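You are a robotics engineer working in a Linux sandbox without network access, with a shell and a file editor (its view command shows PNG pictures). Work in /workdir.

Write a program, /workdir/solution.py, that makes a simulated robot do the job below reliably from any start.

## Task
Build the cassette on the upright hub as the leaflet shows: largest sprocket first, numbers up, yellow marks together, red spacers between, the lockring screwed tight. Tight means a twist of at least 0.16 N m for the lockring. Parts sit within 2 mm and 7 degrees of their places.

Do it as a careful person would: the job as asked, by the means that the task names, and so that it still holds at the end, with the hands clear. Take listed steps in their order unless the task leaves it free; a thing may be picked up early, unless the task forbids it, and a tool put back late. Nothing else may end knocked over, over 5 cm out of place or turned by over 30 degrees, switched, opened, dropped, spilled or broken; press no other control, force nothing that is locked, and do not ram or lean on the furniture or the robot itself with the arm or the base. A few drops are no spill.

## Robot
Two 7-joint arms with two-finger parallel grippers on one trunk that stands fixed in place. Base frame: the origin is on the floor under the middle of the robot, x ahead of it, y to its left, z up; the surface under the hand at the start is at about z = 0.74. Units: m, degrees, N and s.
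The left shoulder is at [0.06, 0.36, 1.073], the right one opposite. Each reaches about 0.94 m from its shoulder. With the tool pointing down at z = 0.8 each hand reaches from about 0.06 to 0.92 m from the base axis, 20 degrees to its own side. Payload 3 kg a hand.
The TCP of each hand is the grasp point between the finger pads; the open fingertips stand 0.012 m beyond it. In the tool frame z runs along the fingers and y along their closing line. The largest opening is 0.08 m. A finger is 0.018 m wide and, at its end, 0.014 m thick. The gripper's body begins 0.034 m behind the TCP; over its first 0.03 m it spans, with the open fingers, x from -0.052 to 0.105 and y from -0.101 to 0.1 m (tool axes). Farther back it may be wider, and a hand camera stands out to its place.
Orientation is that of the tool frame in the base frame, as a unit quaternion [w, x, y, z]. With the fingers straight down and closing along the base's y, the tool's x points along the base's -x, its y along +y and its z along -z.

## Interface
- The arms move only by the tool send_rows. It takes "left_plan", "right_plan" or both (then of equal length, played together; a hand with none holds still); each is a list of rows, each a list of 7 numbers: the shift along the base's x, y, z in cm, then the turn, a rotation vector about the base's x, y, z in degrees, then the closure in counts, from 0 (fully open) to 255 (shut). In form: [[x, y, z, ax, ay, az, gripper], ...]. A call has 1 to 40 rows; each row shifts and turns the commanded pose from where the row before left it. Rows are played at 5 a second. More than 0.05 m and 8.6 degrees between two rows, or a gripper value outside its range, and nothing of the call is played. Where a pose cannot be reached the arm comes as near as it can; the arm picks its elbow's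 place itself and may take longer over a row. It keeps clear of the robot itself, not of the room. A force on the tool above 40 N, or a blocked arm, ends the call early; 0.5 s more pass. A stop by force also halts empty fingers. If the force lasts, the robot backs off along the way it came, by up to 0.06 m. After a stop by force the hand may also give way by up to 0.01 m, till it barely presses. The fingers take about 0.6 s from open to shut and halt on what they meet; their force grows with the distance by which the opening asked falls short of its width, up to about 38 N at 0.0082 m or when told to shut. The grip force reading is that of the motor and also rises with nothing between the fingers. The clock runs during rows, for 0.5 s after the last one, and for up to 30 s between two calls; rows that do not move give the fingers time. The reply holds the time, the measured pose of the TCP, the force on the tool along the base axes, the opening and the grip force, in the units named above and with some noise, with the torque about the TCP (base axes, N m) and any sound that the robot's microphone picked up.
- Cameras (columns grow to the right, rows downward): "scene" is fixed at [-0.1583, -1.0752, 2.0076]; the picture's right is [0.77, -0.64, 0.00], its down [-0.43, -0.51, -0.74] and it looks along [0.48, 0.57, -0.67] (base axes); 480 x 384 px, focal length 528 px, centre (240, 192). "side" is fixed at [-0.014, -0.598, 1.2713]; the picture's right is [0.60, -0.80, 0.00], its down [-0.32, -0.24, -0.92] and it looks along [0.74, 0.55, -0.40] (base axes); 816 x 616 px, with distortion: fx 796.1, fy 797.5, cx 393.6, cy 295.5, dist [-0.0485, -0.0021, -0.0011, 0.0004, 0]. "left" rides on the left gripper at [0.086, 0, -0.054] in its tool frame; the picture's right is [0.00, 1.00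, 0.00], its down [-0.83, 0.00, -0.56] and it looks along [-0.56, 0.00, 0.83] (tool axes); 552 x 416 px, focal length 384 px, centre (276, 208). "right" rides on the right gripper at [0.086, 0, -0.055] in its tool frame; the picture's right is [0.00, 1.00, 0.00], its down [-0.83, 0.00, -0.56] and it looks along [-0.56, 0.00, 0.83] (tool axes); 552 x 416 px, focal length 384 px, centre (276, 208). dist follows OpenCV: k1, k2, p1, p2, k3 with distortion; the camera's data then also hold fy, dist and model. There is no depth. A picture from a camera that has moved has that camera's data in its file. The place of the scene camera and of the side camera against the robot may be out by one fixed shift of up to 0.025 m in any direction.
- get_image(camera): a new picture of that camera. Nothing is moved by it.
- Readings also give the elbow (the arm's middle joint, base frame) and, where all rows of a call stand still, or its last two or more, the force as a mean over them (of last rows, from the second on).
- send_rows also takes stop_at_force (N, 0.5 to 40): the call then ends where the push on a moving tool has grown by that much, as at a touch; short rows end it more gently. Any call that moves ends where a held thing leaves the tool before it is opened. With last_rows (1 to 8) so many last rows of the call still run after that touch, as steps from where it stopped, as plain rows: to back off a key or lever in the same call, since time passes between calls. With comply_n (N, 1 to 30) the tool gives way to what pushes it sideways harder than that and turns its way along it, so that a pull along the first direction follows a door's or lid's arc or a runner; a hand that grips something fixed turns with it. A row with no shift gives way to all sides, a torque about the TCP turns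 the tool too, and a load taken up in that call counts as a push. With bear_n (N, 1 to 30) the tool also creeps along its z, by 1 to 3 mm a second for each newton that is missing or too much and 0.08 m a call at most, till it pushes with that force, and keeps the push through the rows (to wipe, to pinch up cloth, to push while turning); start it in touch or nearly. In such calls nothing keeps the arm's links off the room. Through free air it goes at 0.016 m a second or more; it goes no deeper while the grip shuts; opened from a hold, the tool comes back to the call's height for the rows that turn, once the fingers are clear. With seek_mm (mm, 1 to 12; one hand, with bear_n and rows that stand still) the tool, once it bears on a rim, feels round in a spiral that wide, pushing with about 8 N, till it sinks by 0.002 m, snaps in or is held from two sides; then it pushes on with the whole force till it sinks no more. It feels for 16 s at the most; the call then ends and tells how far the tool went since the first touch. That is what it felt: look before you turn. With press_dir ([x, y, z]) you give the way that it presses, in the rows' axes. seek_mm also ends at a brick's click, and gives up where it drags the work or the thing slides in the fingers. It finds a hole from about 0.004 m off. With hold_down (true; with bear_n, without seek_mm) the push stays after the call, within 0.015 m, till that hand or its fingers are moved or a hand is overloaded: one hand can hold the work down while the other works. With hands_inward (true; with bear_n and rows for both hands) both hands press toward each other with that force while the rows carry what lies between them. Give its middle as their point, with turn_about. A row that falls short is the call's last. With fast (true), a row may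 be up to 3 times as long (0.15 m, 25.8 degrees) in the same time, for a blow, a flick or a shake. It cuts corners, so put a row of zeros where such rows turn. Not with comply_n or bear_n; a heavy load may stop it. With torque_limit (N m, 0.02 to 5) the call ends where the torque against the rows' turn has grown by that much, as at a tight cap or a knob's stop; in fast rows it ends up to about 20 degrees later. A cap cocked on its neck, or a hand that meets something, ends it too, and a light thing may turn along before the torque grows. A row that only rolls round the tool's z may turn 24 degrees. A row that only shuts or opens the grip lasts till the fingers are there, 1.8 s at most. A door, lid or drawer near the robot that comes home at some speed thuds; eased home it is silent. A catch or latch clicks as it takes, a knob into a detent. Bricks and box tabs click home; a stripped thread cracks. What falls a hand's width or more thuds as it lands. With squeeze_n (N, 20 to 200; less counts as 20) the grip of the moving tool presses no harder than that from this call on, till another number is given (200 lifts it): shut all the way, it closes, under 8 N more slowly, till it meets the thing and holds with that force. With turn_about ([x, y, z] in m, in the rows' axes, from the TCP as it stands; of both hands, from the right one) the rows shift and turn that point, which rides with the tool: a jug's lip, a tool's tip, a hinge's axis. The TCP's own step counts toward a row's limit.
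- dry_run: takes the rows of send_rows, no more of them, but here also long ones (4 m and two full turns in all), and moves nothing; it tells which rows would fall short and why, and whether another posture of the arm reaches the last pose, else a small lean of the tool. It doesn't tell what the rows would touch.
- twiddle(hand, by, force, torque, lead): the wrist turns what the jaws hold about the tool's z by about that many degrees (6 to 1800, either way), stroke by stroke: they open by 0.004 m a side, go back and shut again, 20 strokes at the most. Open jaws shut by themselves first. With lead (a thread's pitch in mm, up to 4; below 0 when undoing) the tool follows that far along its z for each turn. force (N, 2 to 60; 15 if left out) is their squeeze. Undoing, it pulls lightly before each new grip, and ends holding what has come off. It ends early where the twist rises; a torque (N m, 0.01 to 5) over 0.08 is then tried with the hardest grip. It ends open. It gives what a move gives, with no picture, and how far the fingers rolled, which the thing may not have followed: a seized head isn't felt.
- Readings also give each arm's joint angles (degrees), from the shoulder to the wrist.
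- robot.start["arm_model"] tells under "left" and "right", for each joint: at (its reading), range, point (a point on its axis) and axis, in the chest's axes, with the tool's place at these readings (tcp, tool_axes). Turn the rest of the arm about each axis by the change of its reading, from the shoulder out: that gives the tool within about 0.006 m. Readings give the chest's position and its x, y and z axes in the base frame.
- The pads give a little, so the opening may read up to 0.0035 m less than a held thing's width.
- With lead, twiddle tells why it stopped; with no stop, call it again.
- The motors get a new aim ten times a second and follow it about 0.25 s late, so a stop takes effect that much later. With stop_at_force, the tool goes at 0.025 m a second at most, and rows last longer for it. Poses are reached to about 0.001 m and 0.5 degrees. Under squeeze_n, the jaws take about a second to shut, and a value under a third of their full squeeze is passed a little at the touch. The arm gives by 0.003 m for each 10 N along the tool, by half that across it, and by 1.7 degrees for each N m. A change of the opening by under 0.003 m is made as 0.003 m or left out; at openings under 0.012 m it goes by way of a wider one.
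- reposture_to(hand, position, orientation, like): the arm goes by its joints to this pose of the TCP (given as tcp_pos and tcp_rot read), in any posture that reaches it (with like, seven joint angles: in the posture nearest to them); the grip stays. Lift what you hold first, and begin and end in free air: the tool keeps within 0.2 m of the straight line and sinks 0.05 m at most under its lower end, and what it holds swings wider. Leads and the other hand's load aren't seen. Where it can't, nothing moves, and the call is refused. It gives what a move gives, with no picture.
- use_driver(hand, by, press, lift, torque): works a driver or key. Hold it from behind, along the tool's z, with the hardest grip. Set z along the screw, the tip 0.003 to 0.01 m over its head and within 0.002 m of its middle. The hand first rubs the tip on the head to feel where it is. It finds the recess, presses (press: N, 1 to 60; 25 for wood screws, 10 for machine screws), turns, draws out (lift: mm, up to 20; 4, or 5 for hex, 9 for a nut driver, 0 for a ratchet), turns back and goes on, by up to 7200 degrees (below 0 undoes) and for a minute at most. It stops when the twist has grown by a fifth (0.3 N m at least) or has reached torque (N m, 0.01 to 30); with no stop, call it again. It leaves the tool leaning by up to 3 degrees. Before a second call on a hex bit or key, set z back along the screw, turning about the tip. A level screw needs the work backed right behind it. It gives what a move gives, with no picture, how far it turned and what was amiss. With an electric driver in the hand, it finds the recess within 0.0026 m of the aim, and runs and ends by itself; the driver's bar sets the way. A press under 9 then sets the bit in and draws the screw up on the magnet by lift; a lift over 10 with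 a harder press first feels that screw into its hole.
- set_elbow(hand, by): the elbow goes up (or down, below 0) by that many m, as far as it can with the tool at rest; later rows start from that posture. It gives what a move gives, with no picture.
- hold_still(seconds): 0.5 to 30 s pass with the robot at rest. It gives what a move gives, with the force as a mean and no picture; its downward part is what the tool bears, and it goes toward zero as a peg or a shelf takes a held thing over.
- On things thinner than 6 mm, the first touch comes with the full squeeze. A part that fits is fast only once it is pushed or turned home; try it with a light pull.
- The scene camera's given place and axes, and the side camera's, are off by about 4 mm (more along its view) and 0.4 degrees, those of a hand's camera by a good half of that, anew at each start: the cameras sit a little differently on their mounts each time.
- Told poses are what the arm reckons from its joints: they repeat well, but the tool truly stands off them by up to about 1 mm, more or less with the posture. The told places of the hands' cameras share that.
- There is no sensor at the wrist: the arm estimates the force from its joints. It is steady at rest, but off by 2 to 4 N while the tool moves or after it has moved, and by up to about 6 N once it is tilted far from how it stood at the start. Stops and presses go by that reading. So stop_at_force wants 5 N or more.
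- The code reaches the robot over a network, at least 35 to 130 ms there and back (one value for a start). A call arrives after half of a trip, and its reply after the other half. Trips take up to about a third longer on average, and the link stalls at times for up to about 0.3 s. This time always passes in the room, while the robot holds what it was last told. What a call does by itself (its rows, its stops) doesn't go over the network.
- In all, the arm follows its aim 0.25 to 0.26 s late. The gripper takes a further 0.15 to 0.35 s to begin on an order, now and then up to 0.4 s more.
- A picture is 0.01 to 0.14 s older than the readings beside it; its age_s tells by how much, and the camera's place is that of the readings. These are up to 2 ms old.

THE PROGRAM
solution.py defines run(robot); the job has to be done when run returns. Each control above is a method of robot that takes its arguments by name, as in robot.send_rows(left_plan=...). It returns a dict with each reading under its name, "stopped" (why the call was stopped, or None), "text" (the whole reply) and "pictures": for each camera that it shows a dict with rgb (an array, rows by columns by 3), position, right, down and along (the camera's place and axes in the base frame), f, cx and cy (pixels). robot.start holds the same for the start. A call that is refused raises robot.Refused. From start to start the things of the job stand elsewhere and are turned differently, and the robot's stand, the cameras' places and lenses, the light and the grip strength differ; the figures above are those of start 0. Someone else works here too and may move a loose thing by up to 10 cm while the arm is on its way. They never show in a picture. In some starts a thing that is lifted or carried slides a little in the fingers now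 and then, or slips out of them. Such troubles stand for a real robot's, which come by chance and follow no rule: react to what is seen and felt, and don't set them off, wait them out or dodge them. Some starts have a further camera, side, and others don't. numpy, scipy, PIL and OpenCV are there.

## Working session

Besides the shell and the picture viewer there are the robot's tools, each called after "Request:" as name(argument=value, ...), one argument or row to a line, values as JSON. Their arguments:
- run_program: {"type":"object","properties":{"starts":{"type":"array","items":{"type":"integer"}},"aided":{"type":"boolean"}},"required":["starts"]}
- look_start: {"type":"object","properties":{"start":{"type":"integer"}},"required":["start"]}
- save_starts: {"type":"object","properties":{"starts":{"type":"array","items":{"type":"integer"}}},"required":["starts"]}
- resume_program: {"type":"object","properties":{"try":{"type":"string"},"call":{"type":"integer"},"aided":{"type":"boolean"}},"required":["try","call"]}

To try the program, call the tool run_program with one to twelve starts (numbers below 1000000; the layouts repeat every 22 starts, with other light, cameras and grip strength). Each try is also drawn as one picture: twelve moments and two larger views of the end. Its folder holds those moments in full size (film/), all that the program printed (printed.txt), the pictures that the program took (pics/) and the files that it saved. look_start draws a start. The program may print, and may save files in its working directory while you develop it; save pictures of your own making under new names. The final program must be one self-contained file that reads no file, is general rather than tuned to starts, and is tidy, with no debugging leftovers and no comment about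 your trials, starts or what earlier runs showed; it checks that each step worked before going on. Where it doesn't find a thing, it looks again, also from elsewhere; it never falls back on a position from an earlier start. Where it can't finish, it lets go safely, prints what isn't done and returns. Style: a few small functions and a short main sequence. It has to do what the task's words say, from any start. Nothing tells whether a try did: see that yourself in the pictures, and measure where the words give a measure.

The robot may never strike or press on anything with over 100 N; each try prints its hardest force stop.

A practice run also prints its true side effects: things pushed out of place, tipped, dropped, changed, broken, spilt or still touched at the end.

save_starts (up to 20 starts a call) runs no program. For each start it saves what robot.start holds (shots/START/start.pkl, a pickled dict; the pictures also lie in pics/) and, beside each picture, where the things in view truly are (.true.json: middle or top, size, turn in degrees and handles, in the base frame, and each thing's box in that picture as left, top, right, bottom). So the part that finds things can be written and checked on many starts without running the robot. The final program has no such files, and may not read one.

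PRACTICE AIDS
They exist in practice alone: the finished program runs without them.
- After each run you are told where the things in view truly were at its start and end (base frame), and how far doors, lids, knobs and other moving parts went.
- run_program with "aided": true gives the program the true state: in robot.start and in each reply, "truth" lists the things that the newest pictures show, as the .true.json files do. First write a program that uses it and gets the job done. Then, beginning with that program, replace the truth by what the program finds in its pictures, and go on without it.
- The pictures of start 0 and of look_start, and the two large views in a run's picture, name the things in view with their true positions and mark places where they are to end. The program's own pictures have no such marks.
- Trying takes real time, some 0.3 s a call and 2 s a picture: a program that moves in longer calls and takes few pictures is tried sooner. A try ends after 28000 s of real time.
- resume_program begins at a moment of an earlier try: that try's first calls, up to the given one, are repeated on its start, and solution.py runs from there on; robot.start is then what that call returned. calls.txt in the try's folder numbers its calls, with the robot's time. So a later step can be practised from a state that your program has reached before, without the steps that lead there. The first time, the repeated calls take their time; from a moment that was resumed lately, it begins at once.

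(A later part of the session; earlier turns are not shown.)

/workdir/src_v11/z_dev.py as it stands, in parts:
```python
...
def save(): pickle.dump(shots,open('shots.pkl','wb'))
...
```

Request:
run_program(
  starts=[60,61,62,63,64,65,66,67,68,69],
  aided=false,
)

```text
start 60: the program ran to its end; ended at 1537 s after 811 calls; force stops 0; side effects: none; picture: runs/061_start60/film.png
truly, at the start (base frame, m): cassette sprocket middle [0.87, 0.392, 0.775], turned -69.0 degrees; cassette sprocket middle [0.868, 0.232, 0.775], turned -69.0 degrees; cassette sprocket middle [0.746, 0.422, 0.775], turned -90.0 degrees; cassette sprocket middle [0.744, 0.316, 0.775], turned -106.0 degrees; cassette sprocket middle [0.743, 0.204, 0.775], turned -122.0 degrees; spacer ring middle [0.648, 0.418, 0.775], turned -91.0 degrees; spacer ring middle [0.647, 0.343, 0.775], turned -91.0 degrees; spacer ring middle [0.646, 0.268, 0.775], turned -91.0 degrees; spacer ring middle [0.644, 0.193, 0.775], turned -91.0 degrees; cassette sprocket middle [0.825, -0.228, 0.775], turned -90.0 degrees; cassette sprocket middle [0.849, -0.386, 0.775], turned -88.0 degrees; cassette sprocket middle [0.697, -0.257, 0.775], turned -113.0 degrees; cassette sprocket middle [0.724, -0.395, 0.775], turned -113.0 degrees; spacer ring middle [0.6, -0.229, 0.775], turned -81.0 degrees; spacer ring middle [0.611, -0.303, 0.775], turned -81.0 degrees; spacer ring middle [0.622, -0.377, 0.775], turned -81.0 degrees
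truly, at the end (base frame, m): cassette sprocket middle [0.768, -0.015, 0.865], turned -90.0 degrees; cassette sprocket middle [0.769, -0.015, 0.878], turned -90.0 degrees; cassette sprocket middle [0.768, -0.015, 0.899], turned -90.0 degrees; cassette sprocket middle [0.768, -0.015, 0.886], turned -90.0 degrees; cassette sprocket middle [0.768, -0.015, 0.894], turned -91.0 degrees; spacer ring middle [0.768, -0.015, 0.876], turned -92.0 degrees; spacer ring middle [0.768, -0.015, 0.88], turned -91.0 degrees; spacer ring middle [0.768, -0.015, 0.871], turned -85.0 degrees; spacer ring middle [0.768, -0.015, 0.867], turned -96.0 degrees; cassette sprocket middle [0.768, -0.015, 0.874], turned -90.0 degrees; cassette sprocket middle [0.768, -0.015, 0.869], turned -90.0 degrees; cassette sprocket middle [0.768, -0.015, 0.882], turned -90.0 degrees; cassette sprocket middle [0.768, -0.015, 0.89], turned -90.0 degrees; spacer ring middle [0.768, -0.015, 0.888], turned -88.0 degrees; spacer ring middle [0.768, -0.015, 0.884], turned -91.0 degrees; spacer ring middle [0.768, -0.015, 0.892], turned -92.0 degrees

start 61: the program ran to its end; ended at 1536 s after 793 calls; force stops 0; side effects: none; picture: runs/061_start61/film.png
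truly, at the start (base frame, m): cassette sprocket middle [0.846, 0.386, 0.775], turned -74.0 degrees; cassette sprocket middle [0.831, 0.227, 0.775], turned -74.0 degrees; cassette sprocket middle [0.725, 0.426, 0.775], turned -95.0 degrees; cassette sprocket middle [0.714, 0.321, 0.775], turned -111.0 degrees; cassette sprocket middle [0.703, 0.209, 0.775], turned -127.0 degrees; spacer ring middle [0.627, 0.43, 0.775], turned -96.0 degrees; spacer ring middle [0.619, 0.356, 0.775], turned -96.0 degrees; spacer ring middle [0.612, 0.281, 0.775], turned -96.0 degrees; spacer ring middle [0.605, 0.206, 0.775], turned -96.0 degrees; cassette sprocket middle [0.864, -0.239, 0.775], turned -102.0 degrees; cassette sprocket middle [0.853, -0.398, 0.775], turned -100.0 degrees; cassette sprocket middle [0.733, -0.24, 0.775], turned -126.0 degrees; cassette sprocket middle [0.729, -0.38, 0.775], turned -125.0 degrees; spacer ring middle [0.644, -0.191, 0.775], turned -94.0 degrees; spacer ring middle [0.639, -0.266, 0.775], turned -94.0 degrees; spacer ring middle [0.634, -0.341, 0.775], turned -94.0 degrees
truly, at the end (base frame, m): cassette sprocket middle [0.768, -0.015, 0.865], turned -90.0 degrees; cassette sprocket middle [0.768, -0.015, 0.878], turned -90.0 degrees; cassette sprocket middle [0.768, -0.015, 0.899], turned -90.0 degrees; cassette sprocket middle [0.768, -0.015, 0.886], turned -90.0 degrees; cassette sprocket middle [0.768, -0.015, 0.894], turned -89.0 degrees; spacer ring middle [0.768, -0.015, 0.867], turned -88.0 degrees; spacer ring middle [0.768, -0.015, 0.876], turned -89.0 degrees; spacer ring middle [0.768, -0.015, 0.871], turned -90.0 degrees; spacer ring middle [0.768, -0.015, 0.88], turned -83.0 degrees; cassette sprocket middle [0.768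, -0.015, 0.874], turned -89.0 degrees; cassette sprocket middle [0.768, -0.015, 0.869], turned -89.0 degrees; cassette sprocket middle [0.768, -0.015, 0.882], turned -89.0 degrees; cassette sprocket middle [0.768, -0.015, 0.89], turned -90.0 degrees; spacer ring middle [0.768, -0.015, 0.884], turned -92.0 degrees; spacer ring middle [0.768, -0.015, 0.892], turned -92.0 degrees; spacer ring middle [0.768, -0.015, 0.888], turned -90.0 degrees

start 62: the program ran to its end; ended at 1649 s after 889 calls; force stops 0; side effects: none; picture: runs/061_start62/film.png
truly, at the start (base frame, m): cassette sprocket middle [0.854, 0.335, 0.775], turned -76.0 degrees; cassette sprocket middle [0.833, 0.177, 0.775], turned -76.0 degrees; cassette sprocket middle [0.734, 0.38, 0.775], turned -97.0 degrees; cassette sprocket middle [0.72, 0.275, 0.775], turned -113.0 degrees; cassette sprocket middle [0.705, 0.164, 0.775], turned -129.0 degrees; spacer ring middle [0.637, 0.388, 0.775], turned -98.0 degrees; spacer ring middle [0.626, 0.313, 0.775], turned -98.0 degrees; spacer ring middle [0.616, 0.239, 0.775], turned -98.0 degrees; spacer ring middle [0.606, 0.165, 0.775], turned -98.0 degrees; cassette sprocket middle [0.866, -0.244, 0.775], turned -104.0 degrees; cassette sprocket middle [0.85, -0.404, 0.775], turned -102.0 degrees; cassette sprocket middle [0.734, -0.242, 0.775], turned -127.0 degrees; cassette sprocket middle [0.727, -0.381, 0.775], turned -127.0 degrees; spacer ring middle [0.647, -0.19, 0.775], turned -96.0 degrees; spacer ring middle [0.64, -0.265, 0.775], turned -96.0 degrees; spacer ring middle [0.632, -0.339, 0.775], turned -96.0 degrees
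truly, at the end (base frame, m): cassette sprocket middle [0.768, -0.015, 0.865], turned -90.0 degrees; cassette sprocket middle [0.768, -0.015, 0.878], turned -91.0 degrees; cassette sprocket middle [0.768, -0.015, 0.899], turned -90.0 degrees; cassette sprocket middle [0.768, -0.015, 0.886], turned -91.0 degrees; cassette sprocket middle [0.768, -0.015, 0.894], turned -91.0 degrees; spacer ring middle [0.768, -0.015, 0.867], turned -89.0 degrees; spacer ring middle [0.768, -0.015, 0.871], turned -89.0 degrees; spacer ring middle [0.769, -0.015, 0.876], turned -69.0 degrees; spacer ring middle [0.768, -0.015, 0.88], turned -84.0 degrees; cassette sprocket middle [0.769, -0.015, 0.874], turned -90.0 degrees; cassette sprocket middle [0.768, -0.015, 0.869], turned -89.0 degrees; cassette sprocket middle [0.768, -0.015, 0.882], turned -91.0 degrees; cassette sprocket middle [0.768, -0.015, 0.89], turned -91.0 degrees; spacer ring middle [0.768, -0.015, 0.892], turned -92.0 degrees; spacer ring middle [0.768, -0.015, 0.897], turned -89.0 degrees; spacer ring middle [0.768, -0.015, 0.884], turned -91.0 degrees
A part has slipped from the right hand
Trying again: the right hand did not finish its move

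start 63: the program ran to its end; ended at 1472 s after 801 calls; force stops 0; side effects: none; picture: runs/061_start63/film.png
truly, at the start (base frame, m): cassette sprocket middle [0.85, 0.35, 0.775], turned -75.0 degrees; cassette sprocket middle [0.831, 0.191, 0.775], turned -75.0 degrees; cassette sprocket middle [0.729, 0.392, 0.775], turned -96.0 degrees; cassette sprocket middle [0.717, 0.287, 0.775], turned -112.0 degrees; cassette sprocket middle [0.703, 0.176, 0.775], turned -128.0 degrees; spacer ring middle [0.631, 0.399, 0.775], turned -97.0 degrees; spacer ring middle [0.622, 0.324, 0.775], turned -97.0 degrees; spacer ring middle [0.614, 0.25, 0.775], turned -97.0 degrees; spacer ring middle [0.605, 0.175, 0.775], turned -97.0 degrees; cassette sprocket middle [0.86, -0.231, 0.775], turned -107.0 degrees; cassette sprocket middle [0.837, -0.389, 0.775], turned -105.0 degrees; cassette sprocket middle [0.729, -0.221, 0.775], turned -130.0 degrees; cassette sprocket middle [0.715, -0.36, 0.775], turned -130.0 degrees; spacer ring middle [0.645, -0.165, 0.775], turned -98.0 degrees; spacer ring middle [0.633, -0.24, 0.775], turned -98.0 degrees; spacer ring middle [0.622, -0.314, 0.775], turned -98.0 degrees
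truly, at the end (base frame, m): cassette sprocket middle [0.768, -0.015, 0.865], turned -89.0 degrees; cassette sprocket middle [0.768, -0.015, 0.878], turned -89.0 degrees; cassette sprocket middle [0.768, -0.015, 0.899], turned -90.0 degrees; cassette sprocket middle [0.768, -0.015, 0.886], turned -90.0 degrees; cassette sprocket middle [0.768, -0.015, 0.894], turned -91.0 degrees; spacer ring middle [0.768, -0.015, 0.867], turned -90.0 degrees; spacer ring middle [0.768, -0.015, 0.871], turned -89.0 degrees; spacer ring middle [0.768, -0.015, 0.88], turned -90.0 degrees; spacer ring middle [0.768, -0.015, 0.876], turned -90.0 degrees; cassette sprocket middle [0.768, -0.015, 0.874], turned -90.0 degrees; cassette sprocket middle [0.768, -0.015, 0.869], turned -90.0 degrees; cassette sprocket middle [0.768, -0.015, 0.882], turned -90.0 degrees; cassette sprocket middle [0.768, -0.015, 0.89], turned -91.0 degrees; spacer ring middle [0.768, -0.015, 0.888], turned -88.0 degrees; spacer ring middle [0.768, -0.015, 0.892], turned -91.0 degrees; spacer ring middle [0.768, -0.015, 0.897], turned -88.0 degrees

start 64: the program ran to its end; ended at 1841 s after 927 calls; force stops 0; side effects: none; picture: runs/061_start64/film.png
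truly, at the start (base frame, m): cassette sprocket middle [0.829, 0.367, 0.775], turned -69.0 degrees; cassette sprocket middle [0.827, 0.207, 0.775], turned -69.0 degrees; cassette sprocket middle [0.704, 0.397, 0.775], turned -90.0 degrees; cassette sprocket middle [0.703, 0.291, 0.775], turned -106.0 degrees; cassette sprocket middle [0.702, 0.179, 0.775], turned -122.0 degrees; spacer ring middle [0.606, 0.393, 0.775], turned -91.0 degrees; spacer ring middle [0.605, 0.318, 0.775], turned -91.0 degrees; spacer ring middle [0.604, 0.243, 0.775], turned -91.0 degrees; spacer ring middle [0.603, 0.168, 0.775], turned -91.0 degrees; cassette sprocket middle [0.855, -0.24, 0.775], turned -96.0 degrees; cassette sprocket middle [0.861, -0.4, 0.775], turned -94.0 degrees; cassette sprocket middle [0.724, -0.255, 0.775], turned -120.0 degrees; cassette sprocket middle [0.735, -0.394, 0.775], turned -120.0 degrees; spacer ring middle [0.631, -0.215, 0.775], turned -88.0 degrees; spacer ring middle [0.634, -0.29, 0.775], turned -88.0 degrees; spacer ring middle [0.636, -0.365, 0.775], turned -88.0 degrees
truly, at the end (base frame, m): cassette sprocket middle [0.768, -0.015, 0.865], turned -90.0 degrees; cassette sprocket middle [0.768, -0.015, 0.878], turned -89.0 degrees; cassette sprocket middle [0.768, -0.015, 0.899], turned -90.0 degrees; cassette sprocket middle [0.768, -0.015, 0.886], turned -90.0 degrees; cassette sprocket middle [0.768, -0.015, 0.894], turned -90.0 degrees; spacer ring middle [0.768, -0.015, 0.871], turned -83.0 degrees; spacer ring middle [0.768, -0.015, 0.867], turned -112.0 degrees; spacer ring middle [0.768, -0.015, 0.876], turned -90.0 degrees; spacer ring middle [0.768, -0.015, 0.88], turned -100.0 degrees; cassette sprocket middle [0.768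, -0.015, 0.874], turned -90.0 degrees; cassette sprocket middle [0.768, -0.015, 0.869], turned -90.0 degrees; cassette sprocket middle [0.768, -0.015, 0.882], turned -89.0 degrees; cassette sprocket middle [0.768, -0.015, 0.89], turned -90.0 degrees; spacer ring middle [0.768, -0.015, 0.888], turned -84.0 degrees; spacer ring middle [0.768, -0.015, 0.897], turned -141.0 degrees; spacer ring middle [0.768, -0.015, 0.884], turned -96.0 degrees
A part has slipped from the left hand
Trying again: the left hand did not finish its move

start 65: the program ran to its end; ended at 2137 s after 1061 calls; force stops 0; side effects: none; picture: runs/061_start65/film.png
truly, at the start (base frame, m): cassette sprocket middle [0.827, 0.398, 0.775], turned -59.0 degrees; cassette sprocket middle [0.853, 0.24, 0.775], turned -59.0 degrees; cassette sprocket middle [0.699, 0.405, 0.775], turned -79.0 degrees; cassette sprocket middle [0.716, 0.3, 0.775], turned -95.0 degrees; cassette sprocket middle [0.735, 0.19, 0.775], turned -112.0 degrees; spacer ring middle [0.603, 0.383, 0.775], turned -80.0 degrees; spacer ring middle [0.615, 0.309, 0.775], turned -80.0 degrees; spacer ring middle [0.628, 0.235, 0.775], turned -80.0 degrees; spacer ring middle [0.64, 0.161, 0.775], turned -80.0 degrees; cassette sprocket middle [0.855, -0.199, 0.775], turned -104.0 degrees; cassette sprocket middle [0.838, -0.358, 0.775], turned -103.0 degrees; cassette sprocket middle [0.724, -0.195, 0.775], turned -128.0 degrees; cassette sprocket middle [0.714, -0.334, 0.775], turned -128.0 degrees; spacer ring middle [0.637, -0.142, 0.775], turned -96.0 degrees; spacer ring middle [0.629, -0.217, 0.775], turned -96.0 degrees; spacer ring middle [0.621, -0.291, 0.775], turned -96.0 degrees
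truly, at the end (base frame, m): cassette sprocket middle [0.768, -0.015, 0.865], turned -90.0 degrees; cassette sprocket middle [0.768, -0.015, 0.878], turned -90.0 degrees; cassette sprocket middle [0.768, -0.015, 0.899], turned -90.0 degrees; cassette sprocket middle [0.768, -0.015, 0.886], turned -90.0 degrees; cassette sprocket middle [0.768, -0.015, 0.894], turned -90.0 degrees; spacer ring middle [0.768, -0.015, 0.871], turned -77.0 degrees; spacer ring middle [0.768, -0.015, 0.88], turned -90.0 degrees; spacer ring middle [0.768, -0.015, 0.867], turned -85.0 degrees; spacer ring middle [0.768, -0.015, 0.876], turned -90.0 degrees; cassette sprocket middle [0.768, -0.015, 0.874], turned -90.0 degrees; cassette sprocket middle [0.768, -0.015, 0.869], turned -90.0 degrees; cassette sprocket middle [0.768, -0.015, 0.882], turned -90.0 degrees; cassette sprocket middle [0.768, -0.015, 0.89], turned -90.0 degrees; spacer ring middle [0.768, -0.015, 0.884], turned -91.0 degrees; spacer ring middle [0.768, -0.015, 0.892], turned -91.0 degrees; spacer ring middle [0.768, -0.015, 0.888], turned -90.0 degrees
A part has slipped from the right hand
Trying again: the right hand did not finish its move
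A part has slipped from the right hand
Trying again: the right hand did not finish its move
Trying again: something is in the way of the fingers
Trying again: something is in the way of the fingers

start 66: the program ran to its end; ended at 1538 s after 821 calls; force stops 0; side effects: none; picture: runs/061_start66/film.png
truly, at the start (base frame, m): cassette sprocket middle [0.845, 0.318, 0.775], turned -73.0 degrees; cassette sprocket middle [0.832, 0.158, 0.775], turned -73.0 degrees; cassette sprocket middle [0.722, 0.355, 0.775], turned -93.0 degrees; cassette sprocket middle [0.714, 0.25, 0.775], turned -109.0 degrees; cassette sprocket middle [0.706, 0.138, 0.775], turned -126.0 degrees; spacer ring middle [0.624, 0.357, 0.775], turned -94.0 degrees; spacer ring middle [0.618, 0.282, 0.775], turned -94.0 degrees; spacer ring middle [0.613, 0.208, 0.775], turned -94.0 degrees; spacer ring middle [0.607, 0.133, 0.775], turned -94.0 degrees; cassette sprocket middle [0.817, -0.209, 0.775], turned -99.0 degrees; cassette sprocket middle [0.816, -0.369, 0.775], turned -97.0 degrees; cassette sprocket middle [0.686, -0.218, 0.775], turned -122.0 degrees; cassette sprocket middle [0.691, -0.358, 0.775], turned -122.0 degrees; spacer ring middle [0.595, -0.175, 0.775], turned -90.0 degrees; spacer ring middle [0.594, -0.25, 0.775], turned -90.0 degrees; spacer ring middle [0.593, -0.325, 0.775], turned -90.0 degrees
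truly, at the end (base frame, m): cassette sprocket middle [0.768, -0.015, 0.865], turned -90.0 degrees; cassette sprocket middle [0.768, -0.015, 0.878], turned -91.0 degrees; cassette sprocket middle [0.768, -0.015, 0.899], turned -89.0 degrees; cassette sprocket middle [0.768, -0.015, 0.886], turned -90.0 degrees; cassette sprocket middle [0.768, -0.015, 0.894], turned -89.0 degrees; spacer ring middle [0.768, -0.015, 0.871], turned -94.0 degrees; spacer ring middle [0.768, -0.015, 0.876], turned -90.0 degrees; spacer ring middle [0.768, -0.015, 0.867], turned -85.0 degrees; spacer ring middle [0.768, -0.015, 0.88], turned -90.0 degrees; cassette sprocket middle [0.769, -0.015, 0.874], turned -90.0 degrees; cassette sprocket middle [0.768, -0.015, 0.869], turned -90.0 degrees; cassette sprocket middle [0.768, -0.015, 0.882], turned -89.0 degrees; cassette sprocket middle [0.768, -0.015, 0.89], turned -90.0 degrees; spacer ring middle [0.768, -0.015, 0.884], turned -91.0 degrees; spacer ring middle [0.768, -0.015, 0.892], turned -104.0 degrees; spacer ring middle [0.768, -0.015, 0.888], turned -91.0 degrees

start 67: the program ran to its end; ended at 1544 s after 932 calls; force stops 0; side effects: none; picture: runs/061_start67/film.png
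truly, at the start (base frame, m): cassette sprocket middle [0.873, 0.459, 0.775], turned -70.0 degrees; cassette sprocket middle [0.868, 0.299, 0.775], turned -70.0 degrees; cassette sprocket middle [0.749, 0.491, 0.775], turned -91.0 degrees; cassette sprocket middle [0.745, 0.385, 0.775], turned -107.0 degrees; cassette sprocket middle [0.742, 0.273, 0.775], turned -123.0 degrees; spacer ring middle [0.65, 0.489, 0.775], turned -92.0 degrees; spacer ring middle [0.648, 0.414, 0.775], turned -92.0 degrees; spacer ring middle [0.646, 0.339, 0.775], turned -92.0 degrees; spacer ring middle [0.644, 0.264, 0.775], turned -92.0 degrees; cassette sprocket middle [0.863, -0.127, 0.775], turned -95.0 degrees; cassette sprocket middle [0.871, -0.287, 0.775], turned -93.0 degrees; cassette sprocket middle [0.733, -0.144, 0.775], turned -119.0 degrees; cassette sprocket middle [0.746, -0.283, 0.775], turned -119.0 degrees; spacer ring middle [0.639, -0.106, 0.775], turned -87.0 degrees; spacer ring middle [0.643, -0.181, 0.775], turned -87.0 degrees; spacer ring middle [0.646, -0.256, 0.775], turned -87.0 degrees
truly, at the end (base frame, m): cassette sprocket middle [0.768, 0.085, 0.865], turned -90.0 degrees; cassette sprocket middle [0.768, 0.085, 0.878], turned -90.0 degrees; cassette sprocket middle [0.768, 0.085, 0.899], turned -90.0 degrees; cassette sprocket middle [0.768, 0.085, 0.886], turned -90.0 degrees; cassette sprocket middle [0.768, 0.085, 0.894], turned -91.0 degrees; spacer ring middle [0.768, 0.085, 0.884], turned -92.0 degrees; spacer ring middle [0.768, 0.085, 0.888], turned -90.0 degrees; spacer ring middle [0.768, 0.085, 0.892], turned -91.0 degrees; spacer ring middle [0.768, 0.085, 0.897], turned -88.0 degrees; cassette sprocket middle [0.768, 0.085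, 0.874], turned -90.0 degrees; cassette sprocket middle [0.768, 0.085, 0.869], turned -89.0 degrees; cassette sprocket middle [0.768, 0.085, 0.882], turned -90.0 degrees; cassette sprocket middle [0.768, 0.085, 0.89], turned -91.0 degrees; spacer ring middle [0.768, 0.085, 0.876], turned -90.0 degrees; spacer ring middle [0.768, 0.085, 0.867], turned -91.0 degrees; spacer ring middle [0.768, 0.085, 0.871], turned -90.0 degrees

start 68: the program ran to its end; ended at 1582 s after 804 calls; force stops 0; side effects: none; picture: runs/061_start68/film.png
truly, at the start (base frame, m): cassette sprocket middle [0.861, 0.32, 0.775], turned -65.0 degrees; cassette sprocket middle [0.87, 0.16, 0.775], turned -65.0 degrees; cassette sprocket middle [0.734, 0.341, 0.775], turned -86.0 degrees; cassette sprocket middle [0.74, 0.235, 0.775], turned -102.0 degrees; cassette sprocket middle [0.747, 0.123, 0.775], turned -118.0 degrees; spacer ring middle [0.637, 0.329, 0.775], turned -87.0 degrees; spacer ring middle [0.641, 0.255, 0.775], turned -87.0 degrees; spacer ring middle [0.645, 0.18, 0.775], turned -87.0 degrees; spacer ring middle [0.65, 0.105, 0.775], turned -87.0 degrees; cassette sprocket middle [0.848, -0.207, 0.775], turned -107.0 degrees; cassette sprocket middle [0.823, -0.365, 0.775], turned -105.0 degrees; cassette sprocket middle [0.717, -0.197, 0.775], turned -131.0 degrees; cassette sprocket middle [0.701, -0.336, 0.775], turned -130.0 degrees; spacer ring middle [0.633, -0.14, 0.775], turned -99.0 degrees; spacer ring middle [0.621, -0.215, 0.775], turned -99.0 degrees; spacer ring middle [0.61, -0.289, 0.775], turned -99.0 degrees
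truly, at the end (base frame, m): cassette sprocket middle [0.768, -0.015, 0.865], turned -91.0 degrees; cassette sprocket middle [0.768, -0.015, 0.878], turned -90.0 degrees; cassette sprocket middle [0.768, -0.015, 0.899], turned -89.0 degrees; cassette sprocket middle [0.768, -0.015, 0.886], turned -91.0 degrees; cassette sprocket middle [0.768, -0.015, 0.894], turned -90.0 degrees; spacer ring middle [0.768, -0.015, 0.88], turned -89.0 degrees; spacer ring middle [0.768, -0.015, 0.871], turned -91.0 degrees; spacer ring middle [0.768, -0.015, 0.876], turned -78.0 degrees; spacer ring middle [0.768, -0.015, 0.867], turned -89.0 degrees; cassette sprocket middle [0.769, -0.015, 0.874], turned -90.0 degrees; cassette sprocket middle [0.768, -0.015, 0.869], turned -90.0 degrees; cassette sprocket middle [0.768, -0.015, 0.882], turned -90.0 degrees; cassette sprocket middle [0.768, -0.015, 0.89], turned -90.0 degrees; spacer ring middle [0.768, -0.015, 0.888], turned -91.0 degrees; spacer ring middle [0.768, -0.015, 0.884], turned -84.0 degrees; spacer ring middle [0.768, -0.015, 0.897], turned -89.0 degrees

start 69: the program ran to its end; ended at 1508 s after 909 calls; force stops 0; side effects: none; picture: runs/061_start69/film.png
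truly, at the start (base frame, m): cassette sprocket middle [0.837, 0.441, 0.775], turned -69.0 degrees; cassette sprocket middle [0.835, 0.281, 0.775], turned -69.0 degrees; cassette sprocket middle [0.712, 0.47, 0.775], turned -90.0 degrees; cassette sprocket middle [0.711, 0.364, 0.775], turned -106.0 degrees; cassette sprocket middle [0.709, 0.252, 0.775], turned -122.0 degrees; spacer ring middle [0.614, 0.466, 0.775], turned -91.0 degrees; spacer ring middle [0.613, 0.391, 0.775], turned -91.0 degrees; spacer ring middle [0.612, 0.316, 0.775], turned -91.0 degrees; spacer ring middle [0.611, 0.241, 0.775], turned -91.0 degrees; cassette sprocket middle [0.848, -0.102, 0.775], turned -100.0 degrees; cassette sprocket middle [0.842, -0.262, 0.775], turned -99.0 degrees; cassette sprocket middle [0.716, -0.107, 0.775], turned -124.0 degrees; cassette sprocket middle [0.717, -0.248, 0.775], turned -124.0 degrees; spacer ring middle [0.626, -0.062, 0.775], turned -92.0 degrees; spacer ring middle [0.623, -0.136, 0.775], turned -92.0 degrees; spacer ring middle [0.62, -0.211, 0.775], turned -92.0 degrees
truly, at the end (base frame, m): cassette sprocket middle [0.768, 0.085, 0.865], turned -91.0 degrees; cassette sprocket middle [0.768, 0.085, 0.878], turned -91.0 degrees; cassette sprocket middle [0.768, 0.085, 0.899], turned -90.0 degrees; cassette sprocket middle [0.768, 0.085, 0.886], turned -89.0 degrees; cassette sprocket middle [0.768, 0.085, 0.894], turned -90.0 degrees; spacer ring middle [0.768, 0.085, 0.892], turned -67.0 degrees; spacer ring middle [0.768, 0.085, 0.884], turned -68.0 degrees; spacer ring middle [0.768, 0.085, 0.897], turned -88.0 degrees; spacer ring middle [0.768, 0.085, 0.888], turned -89.0 degrees; cassette sprocket middle [0.768, 0.085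, 0.874], turned -89.0 degrees; cassette sprocket middle [0.768, 0.085, 0.869], turned -90.0 degrees; cassette sprocket middle [0.768, 0.085, 0.882], turned -90.0 degrees; cassette sprocket middle [0.768, 0.085, 0.89], turned -90.0 degrees; spacer ring middle [0.768, 0.085, 0.876], turned -90.0 degrees; spacer ring middle [0.768, 0.085, 0.867], turned -91.0 degrees; spacer ring middle [0.768, 0.085, 0.871], turned -92.0 degrees
```

```bash
cd /workdir && ls runs/061_start60 runs/061_start60/film && ls runs/061_start60/pics | tail -4 && for k in 60 61 62 63 64 65 66 67 68 69; do echo "== $k"; grep -c twiddle runs/061_start$k/calls.txt; grep twiddle runs/061_start$k/calls.txt | tail -1 | cut -c1-260; cat runs/061_start$k/printed.txt | head -12; done; cp solution.py final_v3.py; md5sum solution.py
```

```text
runs/061_start60:
calls.txt
film
film.png
pics
printed.txt
solution.py

runs/061_start60/film:
00_0s.png
01_67s.png
02_110s.png
03_174s.png
04_266s.png
05_366s.png
06_511s.png
07_701s.png
08_915s.png
09_1127s.png
10_1319s.png
11_1537s.png
840_right.json
840_right.png
867_right.json
867_right.png
== 60
6
804 1522.7 s twiddle
== 61
7
786 1520.2 s twiddle
== 62
6
882 1633.8 s twiddle
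A part has slipped from the right hand
Trying again: the right hand did not finish its move
== 63
6
794 1457.6 s twiddle
== 64
6
920 1826.1 s twiddle
A part has slipped from the left hand
Trying again: the left hand did not finish its move
== 65
6
1054 2122.8 s twiddle
A part has slipped from the right hand
Trying again: the right hand did not finish its move
A part has slipped from the right hand
Trying again: the right hand did not finish its move
Trying again: something is in the way of the fingers
Trying again: something is in the way of the fingers
== 66
6
814 1523.3 s twiddle
== 67
6
925 1529.2 s twiddle
== 68
6
797 1567.5 s twiddle
== 69
6
902 1496.6 s twiddle
ae90d7558d78a8144bec74831a976b49  solution.py
```

View /workdir/runs/061_start65/film.png

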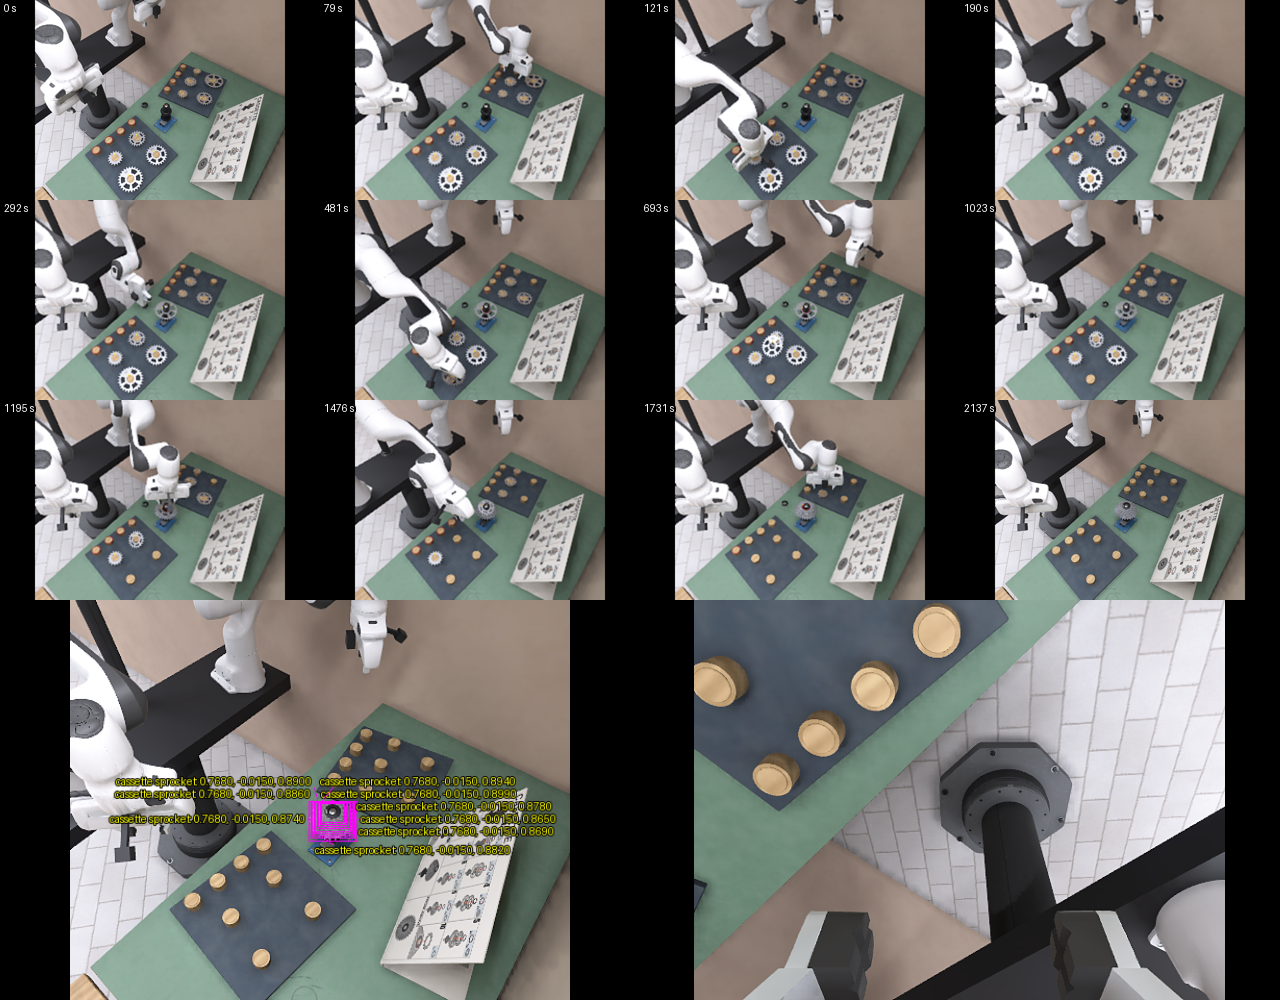

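```bash
cd /workdir && python - <<'EOF'
import glob
from PIL import Image, ImageDraw
W=Image.new('RGB',(5*330,2*330))
for i,k in enumerate(range(60,70)):
    f=sorted(glob.glob(f'runs/061_start{k}/pics/*.png'),key=lambda p:int(p.split('/')[-1].split('_')[0]))[-1]
    print(f)
    im=Image.open(f).convert('RGB').crop((276-120,208-100,276+120,208+140)).resize((330,330),Image.LANCZOS)
    ImageDraw.Draw(im).text((4,4),str(k),fill='yellow')
    W.paste(im,(i%5*330,i//5*330))
W.save('v/end061.png')
EOF
tail -12 runs/061_start60/calls.txt
```

```text
runs/061_start60/pics/867_right.png
runs/061_start61/pics/849_right.png
runs/061_start62/pics/945_right.png
runs/061_start63/pics/855_right.png
runs/061_start64/pics/985_right.png
runs/061_start65/pics/1121_right.png
runs/061_start66/pics/875_right.png
runs/061_start67/pics/987_left.png
runs/061_start68/pics/861_right.png
runs/061_start69/pics/963_left.png
800 1451.7 s send_rows
801 1482.1 s twiddle
802 1484.5 s send_rows
803 1485.5 s send_rows
804 1522.7 s twiddle
805 1525.1 s send_rows
806 1527.9 s send_rows
807 1528.0 s dry_run
808 1532.2 s send_rows
809 1532.3 s get_image
810 1535.7 s send_rows
811 1537.2 s reposture_to
```

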